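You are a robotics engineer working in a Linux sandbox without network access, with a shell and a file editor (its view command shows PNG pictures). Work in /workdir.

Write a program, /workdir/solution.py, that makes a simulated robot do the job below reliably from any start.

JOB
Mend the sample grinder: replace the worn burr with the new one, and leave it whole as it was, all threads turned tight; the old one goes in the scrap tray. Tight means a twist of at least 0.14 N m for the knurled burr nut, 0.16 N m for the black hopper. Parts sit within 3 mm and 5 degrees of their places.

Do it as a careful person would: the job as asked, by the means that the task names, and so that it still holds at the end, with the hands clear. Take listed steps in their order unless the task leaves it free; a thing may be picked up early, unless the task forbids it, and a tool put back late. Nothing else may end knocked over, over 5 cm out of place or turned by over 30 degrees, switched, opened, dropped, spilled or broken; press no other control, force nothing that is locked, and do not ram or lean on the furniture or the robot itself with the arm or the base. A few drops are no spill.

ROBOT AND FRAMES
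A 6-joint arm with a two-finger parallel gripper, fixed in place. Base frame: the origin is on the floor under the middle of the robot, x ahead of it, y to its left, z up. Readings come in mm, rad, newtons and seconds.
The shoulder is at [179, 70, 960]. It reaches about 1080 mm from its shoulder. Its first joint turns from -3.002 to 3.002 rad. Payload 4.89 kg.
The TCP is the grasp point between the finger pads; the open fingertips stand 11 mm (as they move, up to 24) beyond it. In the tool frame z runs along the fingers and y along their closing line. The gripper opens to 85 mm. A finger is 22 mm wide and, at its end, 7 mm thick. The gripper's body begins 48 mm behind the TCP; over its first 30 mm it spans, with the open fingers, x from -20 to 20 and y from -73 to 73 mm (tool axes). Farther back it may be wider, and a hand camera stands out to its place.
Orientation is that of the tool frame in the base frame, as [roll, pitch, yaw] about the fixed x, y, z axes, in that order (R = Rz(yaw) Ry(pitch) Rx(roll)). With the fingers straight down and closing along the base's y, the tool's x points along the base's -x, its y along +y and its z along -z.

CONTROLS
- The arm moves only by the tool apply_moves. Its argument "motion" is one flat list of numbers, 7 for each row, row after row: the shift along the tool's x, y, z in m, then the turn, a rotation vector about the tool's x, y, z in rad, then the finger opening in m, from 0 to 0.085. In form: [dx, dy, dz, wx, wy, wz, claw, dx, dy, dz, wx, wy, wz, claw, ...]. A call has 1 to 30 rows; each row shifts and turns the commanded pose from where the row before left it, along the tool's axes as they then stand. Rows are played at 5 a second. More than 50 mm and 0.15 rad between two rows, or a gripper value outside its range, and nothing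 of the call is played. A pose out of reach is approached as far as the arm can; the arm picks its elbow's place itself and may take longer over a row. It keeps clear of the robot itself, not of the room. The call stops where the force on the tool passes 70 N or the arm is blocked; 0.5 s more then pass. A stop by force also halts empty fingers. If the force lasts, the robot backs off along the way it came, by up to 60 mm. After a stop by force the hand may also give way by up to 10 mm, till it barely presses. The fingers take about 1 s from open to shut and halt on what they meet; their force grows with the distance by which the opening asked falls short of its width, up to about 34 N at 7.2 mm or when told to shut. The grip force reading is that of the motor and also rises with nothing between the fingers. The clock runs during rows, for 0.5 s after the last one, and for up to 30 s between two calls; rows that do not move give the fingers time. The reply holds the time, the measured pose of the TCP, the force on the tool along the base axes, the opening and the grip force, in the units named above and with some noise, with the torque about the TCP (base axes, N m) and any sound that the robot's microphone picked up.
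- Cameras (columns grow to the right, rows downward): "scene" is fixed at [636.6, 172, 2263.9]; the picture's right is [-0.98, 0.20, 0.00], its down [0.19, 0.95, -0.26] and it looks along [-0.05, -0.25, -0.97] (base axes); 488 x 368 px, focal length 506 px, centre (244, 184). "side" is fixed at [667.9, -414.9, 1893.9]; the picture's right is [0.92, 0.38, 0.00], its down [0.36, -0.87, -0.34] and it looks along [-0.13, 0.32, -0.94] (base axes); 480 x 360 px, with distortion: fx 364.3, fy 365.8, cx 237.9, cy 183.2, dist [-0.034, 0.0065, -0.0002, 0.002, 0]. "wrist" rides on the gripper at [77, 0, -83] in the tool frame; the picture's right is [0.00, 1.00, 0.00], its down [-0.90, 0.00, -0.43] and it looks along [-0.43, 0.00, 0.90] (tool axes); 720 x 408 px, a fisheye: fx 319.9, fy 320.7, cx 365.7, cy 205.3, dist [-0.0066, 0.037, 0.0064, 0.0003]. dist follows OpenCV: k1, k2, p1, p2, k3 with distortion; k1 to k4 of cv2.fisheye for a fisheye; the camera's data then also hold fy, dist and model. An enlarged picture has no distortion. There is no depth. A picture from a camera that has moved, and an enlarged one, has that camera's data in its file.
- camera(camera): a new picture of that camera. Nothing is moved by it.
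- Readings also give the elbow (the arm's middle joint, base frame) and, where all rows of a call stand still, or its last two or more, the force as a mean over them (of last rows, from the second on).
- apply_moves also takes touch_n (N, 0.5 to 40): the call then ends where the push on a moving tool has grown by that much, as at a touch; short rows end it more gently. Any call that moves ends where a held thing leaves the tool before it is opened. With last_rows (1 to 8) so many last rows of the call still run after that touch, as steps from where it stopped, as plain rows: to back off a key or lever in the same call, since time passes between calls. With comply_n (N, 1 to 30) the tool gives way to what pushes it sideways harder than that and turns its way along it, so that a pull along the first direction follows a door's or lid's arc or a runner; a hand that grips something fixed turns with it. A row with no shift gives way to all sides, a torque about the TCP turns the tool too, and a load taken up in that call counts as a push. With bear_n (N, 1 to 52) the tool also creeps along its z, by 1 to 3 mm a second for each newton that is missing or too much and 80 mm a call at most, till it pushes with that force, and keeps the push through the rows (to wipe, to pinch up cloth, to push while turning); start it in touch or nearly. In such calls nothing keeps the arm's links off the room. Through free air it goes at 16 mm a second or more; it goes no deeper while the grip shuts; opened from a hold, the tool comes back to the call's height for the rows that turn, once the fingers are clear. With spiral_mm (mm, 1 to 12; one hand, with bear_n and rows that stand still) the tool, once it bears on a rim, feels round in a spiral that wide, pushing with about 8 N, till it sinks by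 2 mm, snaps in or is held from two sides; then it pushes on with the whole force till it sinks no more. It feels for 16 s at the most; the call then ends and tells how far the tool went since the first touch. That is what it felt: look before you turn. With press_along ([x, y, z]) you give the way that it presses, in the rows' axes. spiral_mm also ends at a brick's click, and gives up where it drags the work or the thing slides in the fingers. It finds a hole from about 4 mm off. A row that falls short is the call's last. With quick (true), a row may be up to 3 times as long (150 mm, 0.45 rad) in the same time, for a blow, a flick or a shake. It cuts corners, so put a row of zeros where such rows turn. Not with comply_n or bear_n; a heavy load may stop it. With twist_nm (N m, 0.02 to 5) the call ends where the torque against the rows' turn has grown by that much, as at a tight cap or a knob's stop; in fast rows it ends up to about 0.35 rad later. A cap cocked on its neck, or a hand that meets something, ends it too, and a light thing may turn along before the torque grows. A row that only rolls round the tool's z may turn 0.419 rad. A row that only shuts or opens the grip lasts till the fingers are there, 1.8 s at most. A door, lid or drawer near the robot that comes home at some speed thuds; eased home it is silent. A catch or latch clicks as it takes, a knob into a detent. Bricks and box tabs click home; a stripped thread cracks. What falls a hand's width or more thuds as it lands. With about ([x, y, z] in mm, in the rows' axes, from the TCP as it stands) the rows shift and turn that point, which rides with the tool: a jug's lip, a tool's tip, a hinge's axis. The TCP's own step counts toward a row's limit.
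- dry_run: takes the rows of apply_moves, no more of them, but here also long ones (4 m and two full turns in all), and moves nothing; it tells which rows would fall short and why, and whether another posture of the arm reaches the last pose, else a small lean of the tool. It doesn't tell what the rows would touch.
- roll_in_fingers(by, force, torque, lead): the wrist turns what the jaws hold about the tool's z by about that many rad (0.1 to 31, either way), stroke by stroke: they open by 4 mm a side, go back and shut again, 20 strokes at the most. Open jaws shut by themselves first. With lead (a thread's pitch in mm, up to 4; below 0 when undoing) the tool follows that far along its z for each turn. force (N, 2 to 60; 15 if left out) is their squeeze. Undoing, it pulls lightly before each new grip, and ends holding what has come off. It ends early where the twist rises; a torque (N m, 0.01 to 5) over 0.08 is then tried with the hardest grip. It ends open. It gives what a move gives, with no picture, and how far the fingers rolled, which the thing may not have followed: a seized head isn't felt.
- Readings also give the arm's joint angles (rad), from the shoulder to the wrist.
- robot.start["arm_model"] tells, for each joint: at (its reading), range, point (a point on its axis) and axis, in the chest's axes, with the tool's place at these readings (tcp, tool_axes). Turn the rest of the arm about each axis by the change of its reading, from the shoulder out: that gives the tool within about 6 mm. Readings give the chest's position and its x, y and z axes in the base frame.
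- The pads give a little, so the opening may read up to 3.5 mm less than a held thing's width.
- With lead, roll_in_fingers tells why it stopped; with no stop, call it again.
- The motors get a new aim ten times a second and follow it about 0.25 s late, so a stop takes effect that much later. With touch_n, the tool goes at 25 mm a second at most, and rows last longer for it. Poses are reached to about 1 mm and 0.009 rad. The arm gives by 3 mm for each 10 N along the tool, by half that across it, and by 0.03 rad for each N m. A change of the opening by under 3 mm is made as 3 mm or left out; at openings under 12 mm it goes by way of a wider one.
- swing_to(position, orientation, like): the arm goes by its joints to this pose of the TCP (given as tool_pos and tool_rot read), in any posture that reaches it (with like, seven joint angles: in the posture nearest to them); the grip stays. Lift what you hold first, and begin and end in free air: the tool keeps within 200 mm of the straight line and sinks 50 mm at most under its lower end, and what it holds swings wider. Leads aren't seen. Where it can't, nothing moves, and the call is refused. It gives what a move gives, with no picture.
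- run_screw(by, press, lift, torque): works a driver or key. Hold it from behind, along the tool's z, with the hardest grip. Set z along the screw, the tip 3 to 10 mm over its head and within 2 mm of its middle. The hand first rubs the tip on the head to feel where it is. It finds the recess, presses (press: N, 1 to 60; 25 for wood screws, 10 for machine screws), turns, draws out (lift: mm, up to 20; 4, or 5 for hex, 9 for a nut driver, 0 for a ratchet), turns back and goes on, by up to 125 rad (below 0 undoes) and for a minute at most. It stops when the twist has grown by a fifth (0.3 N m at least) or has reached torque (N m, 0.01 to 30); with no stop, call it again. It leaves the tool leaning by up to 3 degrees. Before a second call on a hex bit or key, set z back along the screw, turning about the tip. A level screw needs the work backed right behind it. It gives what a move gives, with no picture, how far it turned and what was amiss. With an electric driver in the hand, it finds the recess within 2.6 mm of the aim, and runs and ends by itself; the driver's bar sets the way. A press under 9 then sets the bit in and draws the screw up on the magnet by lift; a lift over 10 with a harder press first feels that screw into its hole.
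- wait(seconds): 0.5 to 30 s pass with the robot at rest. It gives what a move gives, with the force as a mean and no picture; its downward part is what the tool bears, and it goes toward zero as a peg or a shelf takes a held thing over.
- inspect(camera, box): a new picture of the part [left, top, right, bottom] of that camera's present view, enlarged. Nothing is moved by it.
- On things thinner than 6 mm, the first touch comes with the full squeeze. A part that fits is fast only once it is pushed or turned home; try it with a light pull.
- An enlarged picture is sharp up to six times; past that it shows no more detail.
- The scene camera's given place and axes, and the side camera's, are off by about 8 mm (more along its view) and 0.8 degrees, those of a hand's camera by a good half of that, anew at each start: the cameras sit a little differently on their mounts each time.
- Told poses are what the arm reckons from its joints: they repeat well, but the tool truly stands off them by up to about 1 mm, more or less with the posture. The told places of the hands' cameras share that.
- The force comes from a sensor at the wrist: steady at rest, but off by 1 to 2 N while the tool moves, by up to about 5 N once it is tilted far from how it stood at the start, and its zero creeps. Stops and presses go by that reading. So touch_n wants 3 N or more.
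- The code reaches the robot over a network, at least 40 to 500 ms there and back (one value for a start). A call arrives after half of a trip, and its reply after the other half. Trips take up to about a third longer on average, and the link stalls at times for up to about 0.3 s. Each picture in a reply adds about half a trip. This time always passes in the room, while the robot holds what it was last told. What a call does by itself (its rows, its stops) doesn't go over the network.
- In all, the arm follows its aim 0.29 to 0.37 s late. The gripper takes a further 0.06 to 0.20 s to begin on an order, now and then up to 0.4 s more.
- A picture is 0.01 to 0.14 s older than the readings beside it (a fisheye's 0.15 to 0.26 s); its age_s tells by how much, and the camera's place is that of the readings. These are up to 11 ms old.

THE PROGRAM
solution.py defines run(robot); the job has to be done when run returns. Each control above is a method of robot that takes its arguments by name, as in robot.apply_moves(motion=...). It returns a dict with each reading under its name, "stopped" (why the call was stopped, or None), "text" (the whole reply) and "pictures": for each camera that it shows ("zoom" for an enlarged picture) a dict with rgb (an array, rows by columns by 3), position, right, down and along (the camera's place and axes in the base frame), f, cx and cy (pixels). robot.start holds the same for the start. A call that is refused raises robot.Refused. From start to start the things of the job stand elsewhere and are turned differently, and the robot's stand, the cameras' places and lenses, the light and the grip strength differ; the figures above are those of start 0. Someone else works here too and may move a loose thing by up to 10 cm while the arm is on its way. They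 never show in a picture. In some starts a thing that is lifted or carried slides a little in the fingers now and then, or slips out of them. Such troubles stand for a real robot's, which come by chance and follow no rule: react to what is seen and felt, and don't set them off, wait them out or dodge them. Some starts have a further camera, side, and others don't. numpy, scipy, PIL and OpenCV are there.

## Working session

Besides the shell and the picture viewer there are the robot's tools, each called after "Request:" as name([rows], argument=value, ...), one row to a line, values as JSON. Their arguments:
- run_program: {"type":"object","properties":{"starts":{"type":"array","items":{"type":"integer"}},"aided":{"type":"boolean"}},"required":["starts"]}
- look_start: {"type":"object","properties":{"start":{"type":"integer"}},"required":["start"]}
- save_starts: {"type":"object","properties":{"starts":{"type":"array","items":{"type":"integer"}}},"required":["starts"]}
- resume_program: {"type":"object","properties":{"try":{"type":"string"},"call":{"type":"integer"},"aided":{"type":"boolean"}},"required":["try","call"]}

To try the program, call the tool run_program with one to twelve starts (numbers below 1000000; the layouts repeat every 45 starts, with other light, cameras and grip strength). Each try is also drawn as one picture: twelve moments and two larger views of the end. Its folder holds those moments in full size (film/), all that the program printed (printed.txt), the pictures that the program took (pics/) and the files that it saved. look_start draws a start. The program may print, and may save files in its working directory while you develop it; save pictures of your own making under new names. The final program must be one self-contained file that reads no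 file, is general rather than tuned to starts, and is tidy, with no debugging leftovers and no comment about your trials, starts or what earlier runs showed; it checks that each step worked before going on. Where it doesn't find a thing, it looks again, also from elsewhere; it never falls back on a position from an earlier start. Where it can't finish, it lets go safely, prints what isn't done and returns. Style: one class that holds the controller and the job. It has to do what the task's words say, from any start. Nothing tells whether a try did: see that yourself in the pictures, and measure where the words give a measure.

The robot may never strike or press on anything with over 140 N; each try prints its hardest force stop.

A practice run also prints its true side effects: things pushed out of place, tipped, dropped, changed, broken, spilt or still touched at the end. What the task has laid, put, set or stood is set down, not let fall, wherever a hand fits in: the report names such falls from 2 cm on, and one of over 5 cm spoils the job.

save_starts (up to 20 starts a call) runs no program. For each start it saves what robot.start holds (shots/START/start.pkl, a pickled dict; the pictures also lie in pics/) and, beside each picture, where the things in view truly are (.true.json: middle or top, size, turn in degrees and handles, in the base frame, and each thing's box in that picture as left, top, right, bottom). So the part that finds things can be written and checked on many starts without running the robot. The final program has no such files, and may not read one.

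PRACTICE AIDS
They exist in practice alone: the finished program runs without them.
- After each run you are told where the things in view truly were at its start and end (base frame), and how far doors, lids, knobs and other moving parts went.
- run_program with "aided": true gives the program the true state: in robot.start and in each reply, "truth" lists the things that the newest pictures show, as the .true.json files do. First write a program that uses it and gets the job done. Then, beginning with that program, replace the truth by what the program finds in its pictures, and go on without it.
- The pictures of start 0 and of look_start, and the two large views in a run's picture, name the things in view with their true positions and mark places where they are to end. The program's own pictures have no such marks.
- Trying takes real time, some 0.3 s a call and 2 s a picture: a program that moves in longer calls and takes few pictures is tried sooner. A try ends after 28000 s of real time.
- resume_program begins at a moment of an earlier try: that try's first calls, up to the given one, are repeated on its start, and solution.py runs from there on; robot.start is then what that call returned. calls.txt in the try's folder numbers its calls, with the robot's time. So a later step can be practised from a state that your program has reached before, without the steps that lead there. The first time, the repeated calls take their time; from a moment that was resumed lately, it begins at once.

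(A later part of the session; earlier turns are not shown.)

```bash
cd /workdir && sed -n 1,420p dev/main.py
```

```text
"""Replace the sample grinder's worn burr.

Lengths are in mm, angles in rad, torques in N m. A part's foot is the middle
of its underside, its face the flat ring on its top. The tool's twist is its
turn about the vertical, counted from the direction in which the arm points.
"""
from contextlib import suppress
from types import SimpleNamespace as Record

import cv2
import numpy as np
from scipy.ndimage import maximum_filter1d
from scipy.optimize import least_squares
from scipy.spatial import ConvexHull
from scipy.spatial.transform import Rotation

UP = np.array([0., 0., 1.])

# shape: heights and radii of the outside; radii: edges of the face; bore: inner radius of the underside;
# lying: tilt when on its side; likeness: least match of its outline with pictures of it;
# seat: foot over the bench when assembled; grip: TCP over the foot; width: between the fingers;
# sink: how much deeper it can be gripped on the bench than in the grinder's neck;
# thread: length that is screwed; tight, torque: least and aimed twist.
BURR = dict(shape=((0, 16.5), (9.5, 16.5), (24, 11.45)), height=24, outer=16.5, radii=(11.45, 4.35), bore=4.35,
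            lying=1.92, likeness=.42, seat=143, grip=27.5, width=33, sink=2.5, thread=0)
PARTS = {
    'hopper': Record(shape=((0, 35.5), (33, 35.5), (40, 28.6), (85, 28.6)), height=85, outer=35.5, radii=(28.6, 25.6),
                     bore=32, lying=1.69, likeness=.49, seat=136, grip=72, width=57.5, sink=0,
                     thread=4.5, pitch=2., tight=.16, torque=.24),
    'ring': Record(shape=((0, 26), (32, 26)), height=32, outer=26, radii=(26., 22.), bore=22.7,
                   lying=1.57, likeness=.46, seat=135, grip=34, width=52, sink=0, thread=0),
    'nut': Record(shape=((0, 10.35), (15, 10.35)), height=15, outer=10.35, radii=(10.35, 4.2), bore=4.2,
                  lying=1.57, likeness=.52, seat=167, grip=26, width=20.4, sink=0,
                  thread=7.3, pitch=1.25, tight=.14, torque=.22),
    'worn burr': Record(**BURR),
    'new burr': Record(**BURR),
    'neck': Record(height=11.7, radii=(27.1,), seat=135),
}
SHAFT_TIP = 178
TRAY = Record(length=108, width=83, height=22, floor=4)
WALL = 180  # behind the front edge of the instruction card
BENCH_GUESS = 910
STROKE = 2.75
LEANS = -.45, 1.2  # how far the hand can lean on the bench, with its camera below and above
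SLIDE = 24  # room that is kept under a load, since it may slide down in the fingers
ATTEMPTS = 6


class GrinderMender:
    """Arm control, vision and the job.

    InterruptedError means that a step went wrong and may be tried again,
    RuntimeError that the job cannot be finished.
    """

    def __init__(self, robot):
        self.robot = robot
        self.troubles = RuntimeError, InterruptedError, robot.Refused
        self.reading = robot.start
        self.aim = self.tool_pose()
        self.claw = 85.
        self.read_arm_model(robot.start)
        lens = self.make_view(robot.start['pictures']['wrist'], True)
        position, rotation = self.aim
        self.lens = dict(lens, position=(lens['position'] - position) @ rotation, axes=lens['axes'] @ rotation)
        self.mount = np.zeros(6)
        self.bench = BENCH_GUESS
        self.axis = None
        self.wood = None
        self.chart = None
        self.card = None
        self.tray = None
        self.stack = {name: PARTS[name].seat for name in ('worn burr', 'nut', 'ring', 'hopper')}
        self.places = {}
        self.spots = {}
        self.fallen = set()
        self.misses = []
        self.first_views = []
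        self.nut_normal = UP
        self.retries = 0
        self.held = None
        self.hold = None

    # ---- Geometry of the arm

    def read_arm_model(self, start):
        model = start['arm_model']
        points, axes = np.array(model['point']), np.array(model['axis'])
        self.base = points[0] + start['chest position']
        self.upper_arm = np.linalg.norm(np.cross(points[3] - points[1], axes[1]))
        self.forearm = np.linalg.norm(np.cross(points[4] - points[3], axes[1]))
        self.side_offset = (points[6] - points[0]) @ axes[1]
        self.wrist_offset = abs((points[6] - points[4]) @ axes[5])
        self.hand_length = (model['tcp'] - points[5]) @ axes[6]

    def tool_pose(self):
        return (np.array(self.reading['tool_pos'], float),
                Rotation.from_euler('xyz', self.reading['tool_rot']).as_matrix())

    def heading(self, point):
        """The first joint's angle when the wrist stands over this point."""
        x, y, _ = point - self.base
        return np.arctan2(y, x) - np.arcsin(self.side_offset / max(np.hypot(x, y), self.side_offset))

    def wrist_joints(self, position, rotation):
        """The three wrist joints from the hand inward, and the normal of the arm's plane."""
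        last = position - self.hand_length * rotation[:, 2]
        heading = self.heading(last)
        normal = np.array([-np.sin(heading), np.cos(heading), 0])
        middle = last - self.wrist_offset * self.unit(np.cross(rotation[:, 2], normal))
        return last, middle, middle - self.side_offset * normal, normal

    def within_reach(self, position, rotation, pivot=None):
        """The pose, leaned outward about a point of the tool as far as the arm's length demands."""
        if pivot is None:
            pivot = self.hold.foot if self.held else np.zeros(3)
        fixed = position + rotation @ pivot
        for _ in range(200):
            *_, first, normal = self.wrist_joints(position, rotation)
            if np.linalg.norm(first - self.base) <= self.upper_arm + self.forearm - 4.5:
                break
            rotation = Rotation.from_rotvec(-.004 * normal).as_matrix() @ rotation
            position = fixed - rotation @ pivot
        return position, rotation

    @staticmethod
    def unit(vector):
        return vector / (np.linalg.norm(vector, axis=-1, keepdims=True) + 1e-12)

    @classmethod
    def swing(cls, start, end):
        """The rotation vector of the least turn from one direction to another."""
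        axis = np.cross(start, end) + [1e-8, 0, 0]
        return cls.unit(axis) * np.arctan2(np.linalg.norm(axis), start @ end)

    @staticmethod
    def orient(yaw, lean=(0, 0, 0)):
        return (Rotation.from_rotvec(lean) * Rotation.from_euler('xyz', [np.pi, 0, np.pi + yaw])).as_matrix()

    def yaw_and_lean(self, position, rotation):
        lean = self.swing(-UP, rotation[:, 2])
        ahead = Rotation.from_rotvec(-lean).apply(-rotation[:, 0])
        heading = self.heading(position)
        return heading + (np.arctan2(ahead[1], ahead[0]) - heading + np.pi) % (2 * np.pi) - np.pi, lean

    def twist(self):
        return self.yaw_and_lean(*self.aim)[0] - self.heading(self.aim[0])

    # ---- Keeping clear

    def obstacles(self, ignore):
        """Upright cylinders as x, y, radius and height over the bench."""
        things = [[*foot[:2], PARTS[name].outer, foot[2] - self.bench + PARTS[name].height]
                  for name, foot in self.places.items() if name != ignore]
        if self.axis is not None:
            things += [[*self.axis[:2], radius, height] for radius, height in
                       ((120, 10), (85, 118), (54, 138), (36, self.stack_height()))]
        return np.array(things).reshape(-1, 4)

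    def off_tray(self, points):
        """How far points are outside the tray's wall, seen from above."""
        x, y, _ = np.moveaxis(np.abs((points - self.tray.centre) @ self.tray.axes), -1, 0)
        return np.maximum(x - TRAY.length / 2, y - TRAY.width / 2)

    def at_grinder(self, point):
        return np.linalg.norm((point - self.axis)[:2]) < 70

    def stack_height(self):
        return max([SHAFT_TIP] + [height + PARTS[name].height for name, height in self.stack.items()])

    def headroom(self):
        """How high over the bench the TCP must be for the fingers and their load to pass over the grinder."""
        return self.stack_height() + (self.hold.foot[2] + SLIDE if self.held else 38)

    def body(self, position, rotation, claw):
        """Spheres that cover the hand, its load, the wrist and the forearm."""
        spheres = [[0, 0, z, 44] for z in (-100, -140, -180)] + [[77, y, -92, 24] for y in (-10, 10)]
        for side in (-1, 1):
            spheres += [[0, side * (claw / 2 + 2), 12, 11], [0, side * (claw / 2 + 7), -15, 14],
                        [0, side * (claw / 4 + 32), -45, 21], [0, side * 38, -70, 22]]
        if self.held:
            spheres += [[*point, 0] for point in self.hold.rims]
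        spheres = np.array(spheres, float)
        last, middle, first, normal = self.wrist_joints(position, rotation)
        span = np.linalg.norm(first - self.base)
        along = (span ** 2 + self.upper_arm ** 2 - self.forearm ** 2) / (2 * span)
        toward = (first - self.base) / span
        elbow = self.base + along * toward + np.sqrt(max(self.upper_arm ** 2 - along ** 2, 0)) * np.cross(toward, normal)
        arm = [last, middle, (middle + first) / 2] + [first + share * (elbow - first) for share in (0, .2, .4, .6)]
        return np.vstack([position + spheres[:, :3] @ rotation.T, arm]), np.r_[spheres[:, 3], np.full(len(arm), 55)]

    def gaps(self, position, rotation, claw=None, ignore=None, lift=0.):
        """The least distance of the robot from the bench and from each obstacle, for one lift or an array of them."""
        centres, radii = self.body(position, rotation, self.claw if claw is None else claw)
        heights = centres[:, 2] - self.bench + np.array(lift)[..., None]
        gaps = [heights] + [np.maximum(np.hypot(*(centres[:, :2] - [x, y]).T) - radius, heights - height)
                            for x, y, radius, height in self.obstacles(ignore)]
        if self.tray is not None:
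            gaps.append(np.maximum(self.off_tray(centres) * np.sign(self.off_tray(position)), heights - TRAY.height))
        if self.card is not None:
            along, behind, _ = ((centres - self.card.centre) @ self.card.axes).T
            slope = .94 * (np.abs(behind - 96) - 96 + .36 * heights)
            gaps += [np.maximum(np.maximum(slope, np.abs(along) - 225), heights - 267), WALL - behind + 0 * heights]
        return np.moveaxis((np.array(gaps) - radii).min(-1), 0, -1)

    def crowding(self, position, rotation, claw=None, ignore=None):
        bench, *others = self.gaps(position, rotation, claw, ignore)
        others = np.array(others)
        return np.sum(np.minimum(others - 25, 0) ** 2 + 40 * np.minimum(others - 3, 0) ** 2) + 100 * min(bench + 2, 0) ** 2

    # ---- Moving

    def play(self, rows, **options):
        """Play rows of shift and turn. Returns the reason for a stop, if there was one."""
        shifts, turns = zip(*rows)
        rows = list(zip(np.diff(np.cumsum([np.zeros(3), *shifts], 0).round(1), axis=0), turns))
        for first in range(0, len(rows), 30):
            chunk = rows[first:first + 30]
            motion = [float(value) for shift, turn in chunk for value in (*(shift / 1000), *turn, self.claw / 1000)]
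            self.reading = self.robot.apply_moves(motion=motion, **options)
            self.follow(chunk)
            if self.held and self.reading['opening'] < self.claw + 3:
                name, self.held = self.held, None
                self.lose(name, self.aim[0])
                raise InterruptedError(f'the {name} slipped out of the fingers')
            if self.reading['stopped']:
                if not options:
                    raise InterruptedError(self.reading['stopped'])
                return self.reading['stopped']
        return None

    def follow(self, rows):
        """Keep track of the commanded pose, from which the next rows start."""
        position, rotation = self.aim
        reached, turned = self.tool_pose()
        trail = [self.aim]
        for shift, turn in rows:
            trail += [(position + rotation @ shift * share, rotation @ Rotation.from_rotvec(turn * share).as_matrix())
                      for share in (.25, .5, .75, 1)]
            position, rotation = trail[-1]
        if self.reading['stopped']:
            position, rotation = min(trail, key=lambda pose: np.linalg.norm(pose[0] - reached)
                                     + 50 * np.linalg.norm(pose[1] - turned))
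        if (np.linalg.norm(reached - position) > 5 or np.linalg.norm(turned - rotation) > .06
                or 'now the measured one' in self.reading['text']):
            position, rotation = reached, turned
        elif not self.reading['stopped'] and np.linalg.norm(sum(shift for shift, _ in rows)) > 20:
            position = position + .35 * (reached - position)
            rotation = rotation @ Rotation.from_rotvec(.35 * Rotation.from_matrix(rotation.T @ turned).as_rotvec()).as_matrix()
        self.aim = position, rotation

    @staticmethod
    def pause(count):
        return [(np.zeros(3), np.zeros(3))] * count

    def path(self, start, end, pace, extra=0):
        """Poses along a straight line, no farther apart than the pace."""
        (yaw0, lean0), (yaw1, lean1) = self.yaw_and_lean(*start), self.yaw_and_lean(*end)
        turn = np.hypot(yaw1 - yaw0, np.linalg.norm(lean1 - lean0))
        count = int(max(np.linalg.norm(end[0] - start[0]) / pace, turn / .135)) + 1 + extra
        return [self.within_reach(start[0] + share * (end[0] - start[0]),
                                  self.orient(yaw0 + share * (yaw1 - yaw0), lean0 + share * (lean1 - lean0)))
                for share in np.linspace(0, 1, count + 1)[1:]]

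    def rows_between(self, start, end, pace):
        for extra in range(100):
            poses = [start] + self.path(start, end, pace, extra)
            rows = [((p1 - p0) @ r0, Rotation.from_matrix(r0.T @ r1).as_rotvec())
                    for (p0, r0), (p1, r1) in zip(poses, poses[1:])]
            if all(np.linalg.norm(shift) < 49 and np.linalg.norm(turn) < .148 for shift, turn in rows):
                break
        return rows, poses[-1]

    def glide(self, *poses, pace=40., rest=0, **options):
        """Move in straight lines through the poses."""
        rows, start = [], self.aim
        for pose in poses:
            leg, start = self.rows_between(start, self.within_reach(*pose), pace)
            rows += leg
        return self.play(rows + self.pause(rest), **options)

    def route(self, *corners):
        """A way from the present pose through others that goes over what is in the way.

        A load stays low, but above the tray, and so high that the fingers would pass over it if it fell.
        """
        poses = [self.aim]
        for corner in corners:
            poses += self.path(poses[-1], corner, 25. if self.held else 38.)
        margins = np.clip(np.minimum(self.gaps(*poses[0]), self.gaps(*poses[-1])) - 1, 3, SLIDE if self.held else 15)
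        levels = self.bench + np.arange(450, 0, -5.)
        blocked = [(self.gaps(*pose, lift=levels - pose[0][2]) < margins).any(-1) for pose in poses]
        heights = maximum_filter1d([levels[flags].max(initial=self.bench) + 5 for flags in blocked], 3)
        if self.held:
            part = PARTS[self.held]
            least = max(TRAY.height + 5, part.height - part.grip + 25)
            heights = np.maximum(heights, [self.bench + least - (self.hold.rims @ r[2]).min() for _, r in poses])
        route = [(np.r_[p[:2], height if self.held and 0 < index < len(poses) - 1 else max(height, p[2])], r)
                 for index, ((p, r), height) in enumerate(zip(poses, heights))]
        return route + poses[-1:]

    def risk(self, route):
        """What is at stake on a route: the longer, the higher and the nearer to the bench's edge or the tray, the more."""
        points = np.array([position for position, _ in [self.aim] + route])
        middles = (points[1:] + points[:-1]) / 2
        falls = middles[:, 2] - self.bench - PARTS[self.held].grip
        lengths = np.maximum(np.linalg.norm(np.diff(points, axis=0), axis=1), 25)
        return np.sum(lengths * (falls ** 2 + 600) * np.exp(-self.inland(middles) / 120) * (1 + 3 * (self.off_tray(middles) < 25)))

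    def travel(self, position, rotation):
        """Move to a pose and come to rest. A load takes the safest of several ways."""
        end = self.within_reach(position, rotation)
        route = self.route(end)
        if self.held and np.linalg.norm((end[0] - self.aim[0])[:2]) > 90:
            poses = self.path(self.aim, end, 50.)
            halfway = poses[len(poses) // 2]
            detours = [self.route((np.r_[point[:2], halfway[0][2]], halfway[1]), end)
                       for point in self.axis + self.circle(165, 0, 12) if np.hypot(*(point - self.base)[:2]) < 840]
            route = min([route] + detours, key=self.risk)
        self.glide(*route, pace=26. if self.held else 40., rest=2)

    def rise(self, height, pace=15.):
        self.glide((self.aim[0] + height * UP, self.aim[1]), pace=pace)

    def feel(self, position, rotation, force=4.):
        """Move slowly to a pose. Returns whether something was touched on the way."""
        return bool(self.glide((position, rotation), pace=2.5, touch_n=force))

    def roll(self, angle, pitch=0., pace=.4, **options):
        """Turn about the tool's axis, clockwise from above, following a thread's pitch."""
        count = int(abs(angle) / pace) + 1
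        step = angle / count
        return self.play([(UP * pitch * step / (2 * np.pi), UP * step)] * count, **options)

    def set_claw(self, opening):
        self.claw = float(np.clip(opening, 0, 85))
        self.play(self.pause(2))

    def grip(self, name, width=None):
        width = width or PARTS[name].width
        self.set_claw(width - 9)
        if not width - 4 < self.reading['opening'] < 2 * PARTS[name].outer + 4:
            raise InterruptedError(f'the fingers did not get hold of the {name}')

    def release(self, name):
        self.held = None
        self.set_claw(max(PARTS[name].width, self.reading['opening']) + 16)

    def lose(self, name, point):
        """Note that a part lies somewhere below a point, in an unknown pose."""
        self.stack.pop(name, None)
        self.places[name] = self.on_bench(point, self.stack_height() * self.at_grinder(point))
        self.fallen.add(name)

    # ---- Pictures

    @staticmethod
    def make_view(picture, on_hand):
        rgb = picture['rgb'].astype(np.float32)
        axes = Rotation.from_matrix([picture['right'], picture['down'], picture['along']]).as_matrix()
        return dict(picture, rgb=rgb, tone=np.sqrt(rgb + 4), axes=axes, on_hand=on_hand)

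    def snapshot(self, camera='wrist'):
        return dict(self.make_view(self.robot.camera(camera=camera)['pictures'][camera], camera == 'wrist'), pose=self.aim)

    def close_up(self, centre, radius):
        """An enlarged wrist picture of a level disc, or None if that is out of view."""
        position, rotation = self.tool_pose()
        lens = dict(self.lens, position=position + rotation @ self.lens['position'], axes=self.lens['axes'] @ rotation.T)
        pixels = self.project(lens, centre + self.circle(radius, 0))
        size = lens['rgb'].shape[1::-1]
        low, high = np.clip([pixels.min(0) - 4, pixels.max(0) + 4], 0, size).astype(int)
        if (high - low).min() < 20:
            return None
        box = [int(value) for value in (*low, *high)]
        return self.make_view(self.robot.inspect(camera='wrist', box=box)['pictures']['zoom'], True)

    def camera_pose(self, view, mount=None):
        if not view['on_hand']:
            return view['position'], view['axes']
        mount = self.mount if mount is None else mount
        return view['position'] + mount[:3] @ view['axes'], Rotation.from_rotvec(mount[3:]).as_matrix() @ view['axes']

    def project(self, view, points):
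        origin, axes = self.camera_pose(view)
        x, y, z = np.moveaxis((points - origin) @ axes.T, -1, 0)
        off_axis = np.hypot(x, y) + 1e-9
        k = view.get('dist', np.zeros(4))
        if view.get('model') == 'fisheye':
            angle = np.arctan2(off_axis, z)
            scale = angle * np.polyval([k[3], k[2], k[1], k[0], 1], angle ** 2) / off_axis
        else:
            z = np.maximum(z, 1.)
            scale = np.polyval([k[1], k[0], 1], np.minimum(off_axis / z, 1.5) ** 2) / z
        return np.stack([view['cx'] + view['f'] * scale * x, view['cy'] + view.get('fy', view['f']) * scale * y], -1) - .5

    def sample(self, view, points, layer='rgb'):
        """A picture's values at a 2D array of points in space, and which of them it shows."""
        pixels = self.project(view, points).astype(np.float32)
        height, width = view['rgb'].shape[:2]
        seen = ((pixels > 1) & (pixels < [width - 2, height - 2])).all(-1)
        return cv2.remap(view[layer], pixels, None, cv2.INTER_LINEAR, borderMode=cv2.BORDER_REPLICATE), seen

    @staticmethod
    def circle(radius, height, count=8):
        angles = np.linspace(0, 2 * np.pi, count, endpoint=False)
        return np.stack([radius * np.cos(angles), radius * np.sin(angles), np.full(count, float(height))], -1)

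    @classmethod
    def grid(cls, centre, half, step, normal=UP):
        ticks = np.arange(-round(half / step), round(half / step) + 1) * step
        x, y = np.meshgrid(ticks, ticks)
        return centre + np.stack([x, y, 0 * x], -1) @ Rotation.from_rotvec(cls.swing(UP, normal)).as_matrix().T

    @classmethod
    def rims(cls, name, normal, count=8):
        """Circles round the outside of a part whose foot is at the origin."""
        circles = np.array([cls.circle(radius, height, count) for height, radius in PARTS[name].shape])
        return circles @ Rotation.from_rotvec(cls.swing(UP, normal)).as_matrix().T
```

```bash
cd /workdir && sed -n 420,830p dev/main.py
```

```text
    @staticmethod
    def peaks(score, points, count, spacing, least):
        score, found = score.copy(), []
        while len(found) < count and score.max() > least:
            found.append(points[np.unravel_index(score.argmax(), score.shape)])
            score[np.linalg.norm(points - found[-1], axis=-1) < spacing] = -np.inf
        return found

    def on_bench(self, point, height=0.):
        return np.r_[point[:2], self.bench + height]

    # ---- Round faces

    @staticmethod
    def edges(tone):
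        """A picture's edges as complex numbers: their size is 0 to 1, their angle twice that of the edge."""
        tone = cv2.GaussianBlur(tone, (0, 0), 1.)
        dx, dy = (np.atleast_3d(cv2.Sobel(tone, -1, *order, scale=1 / 8)) for order in ((1, 0), (0, 1)))
        return ((dx + 1j * dy) ** 2).sum(-1) / ((dx ** 2 + dy ** 2).sum(-1) + .02)

    def seen_edges(self, view, points):
        tone, seen = self.sample(view, points, 'tone')
        return self.edges(tone) * seen

    @staticmethod
    def agreement(edges, pattern):
        return sum(cv2.filter2D(share(edges).astype(np.float32), -1, share(pattern), borderType=cv2.BORDER_CONSTANT)
                   for share in (np.real, np.imag))

    def roundness(self, view, radii, points):
        """For each grid point, how well the picture's edges follow circles about it (0 to 1)."""
        step = np.linalg.norm(points[0, 1] - points[0, 0])
        x, y, _ = np.moveaxis(self.grid(0, max(radii) + 3 * step, step), -1, 0)
        bands = [np.exp(-.5 * ((np.hypot(x, y) - radius) / (.8 * step)) ** 2) for radius in radii]
        pattern = np.mean([band / band.sum() for band in bands], 0) * np.exp(2j * np.arctan2(y, x))
        return self.agreement(self.seen_edges(view, points), pattern)

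    def rim_rays(self, view, rims, centre, normal, width):
        """Rays from the camera to the strongest edges near a part's rims, with each one's radius and depth."""
        origin, axes = self.camera_pose(view)
        spokes = Rotation.from_rotvec(self.swing(UP, normal)).apply(self.circle(1, 0, 120))
        toward = self.unit(np.cross(normal, np.cross(origin - centre, normal)))
        offsets = np.linspace(-1.3, 1.3, 53) * width
        rays, found = [], []
        for radius, depth, between_pads in rims:
            shown = spokes[((depth == 0) | (spokes @ toward > .6)) & (between_pads * np.abs(spokes @ axes[0]) < .85)]
            middle = centre - depth * normal
            tone, seen = self.sample(view, middle + shown[:, None] * (radius + offsets)[:, None], 'tone')
            tone = cv2.GaussianBlur(tone, (0, 0), sigmaX=.14 / (offsets[1] - offsets[0]), sigmaY=.3)
            slope = np.linalg.norm(np.gradient(tone, offsets, axis=1), axis=-1)
            best = (slope * np.exp(-.5 * (offsets / width) ** 2))[:, 2:-2].argmax(1) + 2
            found.append(seen.all(1) & (slope[np.arange(len(best)), best] > .5))
            points = middle + shown * (radius + offsets[best])[:, None]
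            rays.append(np.c_[points - origin, np.tile([radius, depth], (len(points), 1))][found[-1]])
        return np.vstack(rays), np.concatenate(found).mean()

    def fit_face(self, view, rims, centre, normal, free_tilt):
        """Fit rims to the edges. Returns the face's centre, its normal and the share of the rims that was seen."""
        origin = self.camera_pose(view)[0]
        state = np.r_[centre, normal[:2] / normal[2]]
        tolerance = .4 + .008 * rims[0][0]

        def misfit(values):
            full = np.r_[values, state[len(values):], 1]
            axis = self.unit(full[3:])
            middles = full[:3] - origin - rays[:, 4:] * axis
            hits = rays[:, :3] * (middles @ axis / (rays[:, :3] @ axis))[:, None]
            return np.linalg.norm(hits - middles, axis=1) - rays[:, 3]

        for width, free in zip((1.4, 1.2, 1., .9), (3, 5, 5, 5) if free_tilt else (3, 3, 3)):
            rays, found = self.rim_rays(view, rims, centre, normal, width)
            if len(rays) < 60:
                return centre, normal, 0.
            fit = least_squares(misfit, state[:free], loss='cauchy', f_scale=tolerance, x_scale=[1, 1, 1, .02, .02][:free])
            state[:free] = fit.x
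            centre, normal = state[:3].copy(), self.unit(np.r_[state[3:], 1])
        return centre, normal, found * np.mean(np.abs(fit.fun) < tolerance)

    def colour_fits(self, view, name, centre, normal, glare_passes=True):
        """Whether a face is brass, red, rust or steel as it should be, judged against the wood."""
        if self.wood is None or name in ('hopper', 'neck'):
            return True
        ring = Rotation.from_rotvec(self.swing(UP, normal)).apply(self.circle(np.mean(PARTS[name].radii), 0, 24))
        rgb = self.sample(view, centre + ring[None])[0][0]
        if np.median(rgb[:, :2]) > 250:
            return glare_passes
        red, yellow, _ = (self.hue(rgb) - self.wood).T
        return {'nut': np.percentile(yellow - red, 80) > .25,
                'ring': np.percentile(red - yellow, 70) > .3,
                'worn burr': np.median(red) > .12 and np.median(yellow - red) < .25,
                'new burr': np.median(red + yellow) < -.1}[name]

    def measure(self, name, foot, search=8., lifts=(0,), normals=(UP,), free_tilt=False, on_shaft=False):
        """Measure a part near a guess in an enlarged picture. Returns None if it is not there.

        The lifts are other heights to try: straight up for a held part, else along the line of sight.
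        """
        part = PARTS[name]
        radius = part.radii[0]
        radii = (radius,) if on_shaft else part.radii
        held = name == self.held
        guess = foot + part.height * normals[0]
        view = self.close_up(guess + held * np.mean(lifts) * UP, radius + max(search, 6) + 2 + held * np.ptp(lifts) / 3)
        if view is None:
            return None
        origin = self.camera_pose(view)[0]
        options = []
        for lift in lifts:
            middle = guess + lift * (UP if held else (origin - guess) / (origin - guess)[2])
            for normal in normals:
                points = self.grid(middle, radius + search + 2, .4 + .004 * radius, normal)
                score = self.roundness(view, radii, points) * (np.linalg.norm(points - middle, axis=-1) <= search)
                options.append((score.max(), points[np.unravel_index(score.argmax(), score.shape)], normal))
        rims = [(rim, 0, held and rim == radius) for rim in radii]
        if held and name == 'nut':
            rims.append((radius, part.height, False))
        fits = [(roundness, *self.fit_face(view, rims, centre, normal, free_tilt))
                for roundness, centre, normal in sorted(options, key=lambda option: -option[0])[:5 if held else 1]]
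        roundness, centre, normal, quality = max(fits, key=lambda fit: fit[3] + .5 * fit[0])
        self.note(name, roundness, quality, view, centre, normal)
        clear = roundness > .36 and quality > .56 if on_shaft else roundness > .45 and quality > (.86 if held else .7)
        if not (clear and self.colour_fits(view, name, centre, normal)):
            return None
        return Record(foot=centre - part.height * normal, normal=normal, centre=centre, view=view, origin=origin)

    def note(self, *a):
        pass

    def levelled(self, name, sight, height):
        """A measured part's foot, given how high over the bench that is."""
        ray = sight.centre - sight.origin
        top = self.bench + height + PARTS[name].height
        return self.on_bench(sight.origin + ray * (top - sight.origin[2]) / ray[2], height)

    def spot_faces(self, view, name, foot, search):
        """Likely feet of a part, at the given foot's height, in a plain picture."""
        part = PARTS[name]
        top = foot + part.height * UP
        points = self.grid(top, search + max(part.radii), .8)
        score = self.roundness(view, part.radii, points)
        return [point - part.height * UP for point in self.peaks(score, points, 3, 15, .45)]

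    def vantage(self, target, twist, in_tool):
        """A pose clear of obstacles from which the target lies at a given place in the tool's frame, or farther."""
        for twist in sorted(np.r_[twist, np.linspace(-2.8, 2.8, 8)], key=lambda other: abs(other - twist)):
            rotation = self.orient(self.heading(target) + twist)
            for extra in range(0, 260, 20):
                offset = np.array(in_tool, float) + extra * UP
                pose = self.within_reach(target - rotation @ offset, rotation, offset)
                if self.gaps(*pose).min() > 12:
                    return pose
        raise InterruptedError('there is no clear place to look from')

    # ---- Toppled parts

    def sketch(self, name, normal, foot, origin, flatten, size):
        """The edges that a part shows to a camera, in a square about its middle."""
        part = PARTS[name]
        rims = foot + self.rims(name, normal, 24)
        patches = [np.vstack(pair) for pair in zip(rims, rims[1:])]
        end, radii = -1, part.radii
        if (origin - rims.mean((0, 1))) @ normal < 0:
            patches, end, radii = patches[::-1], 0, (part.outer, part.bore)
        middle = rims[end].mean(0)
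        if (origin - middle) @ (middle - rims.mean((0, 1))) > 0:
            patches += [middle + (rims[end] - middle) * radius / radii[0] for radius in radii]
        canvas = np.zeros((size, size), np.uint8)
        for index, patch in enumerate(patches):
            pixels = flatten(patch) - flatten(foot + part.height / 2 * normal) + size // 2
            cv2.fillConvexPoly(canvas, cv2.convexHull((8 * pixels).astype(np.int32)), 50 + 50 * (index % 2), cv2.LINE_AA, 3)
        return self.edges(canvas.astype(np.float32) / 50)

    def match_lies(self, views, name, near, search, floors, normals):
        """For each normal, the place at which a part best explains the edges in several views.

        The part's lowest point is on one of the floors. Poses in which it can rest by itself are favoured.
        """
        part = PARTS[name]
        step = np.hypot(part.height, 2 * part.outer) / 48
        points = self.grid(self.on_bench(near, np.mean(floors) + part.outer), search + 50 * step, step)
        cameras = [(self.camera_pose(view)[0], self.seen_edges(view, points)) for view in views]
        lies = []
        for normal in normals:
            foot = self.on_bench(near, -self.rims(name, normal, 24)[..., 2].min())
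            middles = np.vstack([self.grid(foot + (floor + part.height / 2 * normal[2]) * UP, search, step) for floor in floors])
            feet = middles - part.height / 2 * normal
            scores = []
            for origin, edges in cameras:
                def flatten(spots):
                    rays = spots - origin
                    return ((origin + rays * (points[0, 0, 2] - origin[2]) / rays[..., 2:] - points[0, 0]) / step)[..., :2]

                pattern = self.sketch(name, normal, feet.mean((0, 1)), origin, flatten, 81)
                score = cv2.dilate(self.agreement(edges, pattern), np.ones((3, 3))) / np.sqrt(np.abs(pattern).sum() * 500)
                scores.append(cv2.remap(score, flatten(middles).astype(np.float32), None, cv2.INTER_LINEAR))
            score = np.mean(scores, 0) * self.vacant(middles, name, 0)
            resting = np.abs(np.cos([0, part.lying, np.pi]) - normal[2]).min() < .002
            lies.append(Record(score=score.max() + .08 * resting, normal=normal,
                               foot=feet.reshape(-1, 3)[score.argmax()].copy()))
        return sorted(lies, key=lambda lie: -lie.score)

    def find_lie(self, views, name, near, floors):
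        """The pose of a part near a place that agrees best with several views."""
        part = PARTS[name]

        def normals(count):
            return np.vstack([self.circle(np.sin(tilt), np.cos(tilt), int(count * np.sin(tilt)) + 1)
                              for tilt in np.r_[np.linspace(0, np.pi, 13), part.lying]])

        fine = normals(71.9)
        lies = [self.match_lies(views, name, self.middle(name, lie), 5, floors, fine[fine @ lie.normal > .96])[0]
                for lie in self.match_lies(views, name, near, 30 + part.outer, floors, normals(29.9))[:4]]
        return max((self.checked_ring(views, lie) if name == 'ring' else lie for lie in lies), key=lambda lie: lie.score)

    @staticmethod
    def middle(name, lie):
        return lie.foot + PARTS[name].height / 2 * lie.normal

    @staticmethod
    def reverse(name, lie):
        return Record(**dict(vars(lie), foot=lie.foot + PARTS[name].height * lie.normal, normal=-lie.normal))

    def checked_ring(self, views, lie):
        """Judge the ring's pose by colour: both its ends are red, its foot is lined with red and its top with steel."""
        spokes = Rotation.from_rotvec(self.swing(UP, lie.normal)).apply(self.circle(19.5, 0, 36))
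        red_ends = upside_down = 0
        for view in views:
            toward = self.unit(self.camera_pose(view)[0] - self.middle('ring', lie))
            facing = toward @ lie.normal
            end = lie.foot + (facing > 0) * PARTS['ring'].height * lie.normal
            lining = end + spokes[np.argsort(spokes @ toward)[:9]]
            red, yellow, _ = (self.hue(self.sample(view, lining[None])[0][0]) - self.wood).T
            red_ends += self.colour_fits(view, 'ring', end, lie.normal, glare_passes=False)
            upside_down += facing * (np.median(red - yellow) - .35)
        lie.score *= red_ends >= 2
        return self.reverse('ring', lie) if upside_down > 0 else lie

    def examine(self, name, near, floors=range(0, 11, 2)):
        """Look from four sides at a place where a part may lie in any pose, and in doubt from four more.

        Returns its foot and normal, or None.
        """
        part = PARTS[name]
        views = []
        for twists, offset, least in (((-2.35, -.8, .8, 2.35), -60, part.likeness + .12),
                                      ((-2.8, -1.5, 0., 1.5), -25, part.likeness)):
            middle = self.on_bench(near, np.mean(floors) + part.outer)
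            for twist in sorted(twists, reverse=bool(self.twist() > 0)):
                self.travel(*self.vantage(middle, twist + .2 * (self.retries % 3), (offset, 0, 100 + part.outer)))
                views.append(self.close_up(middle, 2 * part.outer + 45) or self.snapshot())
            lie = self.find_lie(views, name, near, floors)
            self.note_lie(name, near, floors, views, lie)
            if not part.likeness - .06 < lie.score < least:
                break
            near = self.middle(name, lie)
        return lie if lie.score > least else None

    def note_lie(self, *a):
        pass

    def changes(self, name):
        """Places where the bench no longer looks as it did at first, other than those of the known things."""
        part = PARTS[name]
        points = self.grid(self.on_bench(self.axis, part.outer), 480, 3)
        differences = []
        for before in self.first_views:
            self.travel(*before['pose'])
            (old, seen), (new, _) = (self.sample(view, points, 'tone') for view in (before, self.snapshot()))
            differences.append(cv2.GaussianBlur(np.linalg.norm(new - old, axis=-1) * seen, (0, 0), part.outer / 6))
        score = np.sort(differences, 0)[-3:-1].mean(0) * self.accessible(points) * self.vacant(points, name, 10)
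        return [self.on_bench(point) for point in self.peaks(score, points, 4, 45, .6)]

    def toppled_grasp(self, name, lie):
        """The grasp on a toppled part that keeps clear and lets the hand turn it most nearly upright.

        A small part that lies against something is taken by its ends, just to get it into the open.
        """
        part = PARTS[name]
        heights = lie.foot[2] + self.rims(name, lie.normal, 24)[..., 2]
        level = np.hypot(*lie.normal[:2])
        waist = self.middle(name, lie) + max(part.height / 6, 11 - part.height / 2) * level * (part.thread > 0) * lie.normal
        grasps = []
        for twist in np.linspace(-2.95, 2.95, 40):
            for lean in [(0, 0), (0, .3), (0, -.3), (.25, 0), (-.25, 0), (.5, 0), (-.5, 0)]:
                rotation = self.orient(self.heading(waist) + twist) @ Rotation.from_rotvec([*lean, 0]).as_matrix()
                x, y, z = lie.normal @ rotation
                tilt = np.arctan2(x, -z)
                if abs(y) < .17:
                    point, depth, width, claw = waist, 13 + 17 * level, part.width, min(2 * part.outer + 14, 85)
                    cost = 3000 * abs(tilt - np.clip(tilt, *LEANS)) + 20000 * y ** 2
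                elif abs(y) > .92 and part.height < 60:
                    point, depth, width, claw = self.middle(name, lie), 6, part.height, part.height + 22
                    cost = 4000 + 20000 * x ** 2 + 3000 * z ** 2
                else:
                    continue
                height = max(heights.min() + 26, heights.max() - depth) + 3 * abs(lean[1]) + .6 * width * abs(lean[0])
                pose = np.r_[point[:2], height - 16] - 16 * rotation[:, 2], rotation
                cost += 600 * abs(lean[0]) + 300 * abs(lean[1]) + self.awkwardness(pose, claw, name)
                grasps.append(Record(cost=cost, pose=pose, width=width, claw=claw))
        return min(grasps, key=lambda grasp: grasp.cost)

    def shove(self, name, lie):
        """Push a toppled part along its own axis toward the roomier side, with shut fingers."""
        part = PARTS[name]
        middle = self.on_bench(self.middle(name, lie), part.outer + 20)
        options = []
        for way in self.unit(lie.normal * [[1, 1, 0], [-1, -1, 0]]):
            goal = self.on_bench(middle + 90 * way)
            cramped = (max(30 - self.room(name, goal), 0) + max(90 - self.inland(goal), 0)) ** 2
            for twist in np.linspace(-2.8, 2.8, 15):
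                for lean in (0, .3, -.3):
                    rotation = self.orient(self.heading(middle) + twist) @ Rotation.from_rotvec([0, lean, 0]).as_matrix()
                    poses = [(middle + (run - part.height / 2) * way + 16 * (-UP - rotation[:, 2]), rotation) for run in (-28, 25, 78)]
                    options.append((3 * cramped + sum(self.awkwardness(pose, 0, name) for pose in poses), poses))
        start, _, end = min(options, key=lambda option: option[0])[1]
        self.claw = 0.
        self.travel(start[0] - (2 * part.outer + 20) * start[1][:, 2], start[1])
        if not self.feel(*start, 5.):
            self.feel(*end, 8.)
            self.places[name] = self.on_bench(middle + self.aim[0] - start[0])
        self.glide((self.aim[0] - (2 * part.outer + 20) * start[1][:, 2], start[1]), pace=15.)

    def turn_over(self, name, lie):
        """Pick up a toppled part and lay it down more nearly upright; or shove it, where grasps have failed."""
        middle = self.middle(name, lie)
        others = [miss for miss in self.misses if np.linalg.norm((miss[0] - middle)[:2]) > 40]
        if len(self.misses) - len(others) >= 2 and abs(lie.normal[2]) < .5 and not self.at_grinder(middle):
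            self.misses = others
            return self.shove(name, lie)
        grasp = self.toppled_grasp(name, lie)
        position, rotation = grasp.pose
        self.claw = grasp.claw
        self.grasp(name, position, rotation, 45, grasp.width)
        normal = lie.normal @ rotation
        normal = rotation @ self.unit(normal * [1, abs(normal[1]) > .5, 1])
        self.take_hold(name, middle - PARTS[name].height / 2 * normal, normal)
        self.rise(25)
        return self.lay_down()

    def lay_down(self):
        """Turn the held part as far toward upright as the hand can lean, and let it settle on a free spot."""
        name = self.held
        x, y, z = self.hold.normal
        lean = Rotation.from_rotvec([0, np.clip(np.arctan2(x, -z), *LEANS) * (abs(y) < .5), 0]).as_matrix()
        options = []
        for rank, spot in enumerate(self.free_spots(name)):
            for twist in np.linspace(-2.8, 2.8, 21):
                rotation = self.orient(self.heading(spot) + twist) @ lean
                rims = self.hold.rims @ rotation.T
                pose = spot - np.r_[rims[:, :2].mean(0), rims[:, 2].min()], rotation
                options.append((self.awkwardness(pose, self.claw + 25, name) + 40 * rank, pose, spot))
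        _, (position, rotation), spot = min(options, key=lambda option: option[0])
        self.travel(position + 26 * UP, rotation)
        if not self.feel(position - 12 * UP, rotation) or self.aim[0][2] > position[2] + 17:
            self.rule_out(spot)
            raise InterruptedError(f'the {name} could not be laid down')
        self.release(name)
        self.places[name] = self.spots[name] = spot
        self.fallen.add(name)
        if name == 'nut':
            self.nut_normal = rotation @ self.hold.normal
        self.glide((self.aim[0] - 20 * rotation[:, 2] + 10 * UP, rotation), pace=8.)
        self.rise(2 * PARTS[name].outer + 25)

    # ---- The bench

    @staticmethod
    def hue(rgb):
        """Redness, yellowness and brightness on a logarithmic scale."""
        red, green, blue = np.moveaxis(np.log(rgb + 6), -1, 0)
        return np.stack([red - green, green - blue, red], -1)

    def wood_colour(self, view):
        points = self.grid(self.axis, 300, 4)
        rgb, seen = self.sample(view, points)
        hue = self.hue(rgb)[seen & (np.linalg.norm(points - self.axis, axis=-1) > 90)]
        hue = hue[hue[:, 2] > np.percentile(hue[:, 2], 90) - .9]
        warmth = hue[:, 0] + hue[:, 1]
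        return np.median(hue[np.abs(warmth - np.percentile(warmth, 85)) < .12], 0)

    def woodiness(self, views, points, glare=0.):
        """How much each point looks like bare bench in at least one of the views (0 to 1)."""
        best = 0
        for view in views:
            rgb, seen = self.sample(view, points)
            red, yellow, bright = np.moveaxis(self.hue(rgb) - self.wood, -1, 0)
            paleness = np.maximum(-(red + yellow) - glare * np.clip(2.5 * bright + .25, 0, 1), red + yellow)
            unlike = np.linalg.norm([np.maximum(paleness, 0) / .27, (red - yellow) / .25, np.minimum(bright + .7, 0) / .45], axis=0)
            best = np.maximum(best, np.clip(1.5 - unlike, 0, 1) * seen)
        return best.astype(np.float32)

    def match_pattern(self, points, reach, angles, rate):
        """The best pose of a pattern. rate scores every place, given the pattern's axes and a grid in these."""
        offsets = self.grid(0, reach, points[0, 1, 0] - points[0, 0, 0])
        best = Record(score=-np.inf)
        for angle in angles:
            axes = Rotation.from_rotvec(angle * UP).as_matrix()
            score = rate(axes, *np.moveaxis(offsets @ axes, -1, 0)[:2])
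            if score.max() > best.score:
                best = Record(score=score.max(), centre=points[np.unravel_index(score.argmax(), score.shape)], axes=axes)
        return best

    @staticmethod
    def mean_over(layer, mask):
        return cv2.filter2D(layer, -1, (mask / mask.sum()).astype(np.float32), borderType=cv2.BORDER_CONSTANT)

    def spot_tray(self, views, centre, search):
        """The tray: a rectangular rim with wood around it and none inside."""
        points = self.grid(self.on_bench(centre, TRAY.height), search + 80, 2.5)
        wood = self.woodiness(views, points)
```

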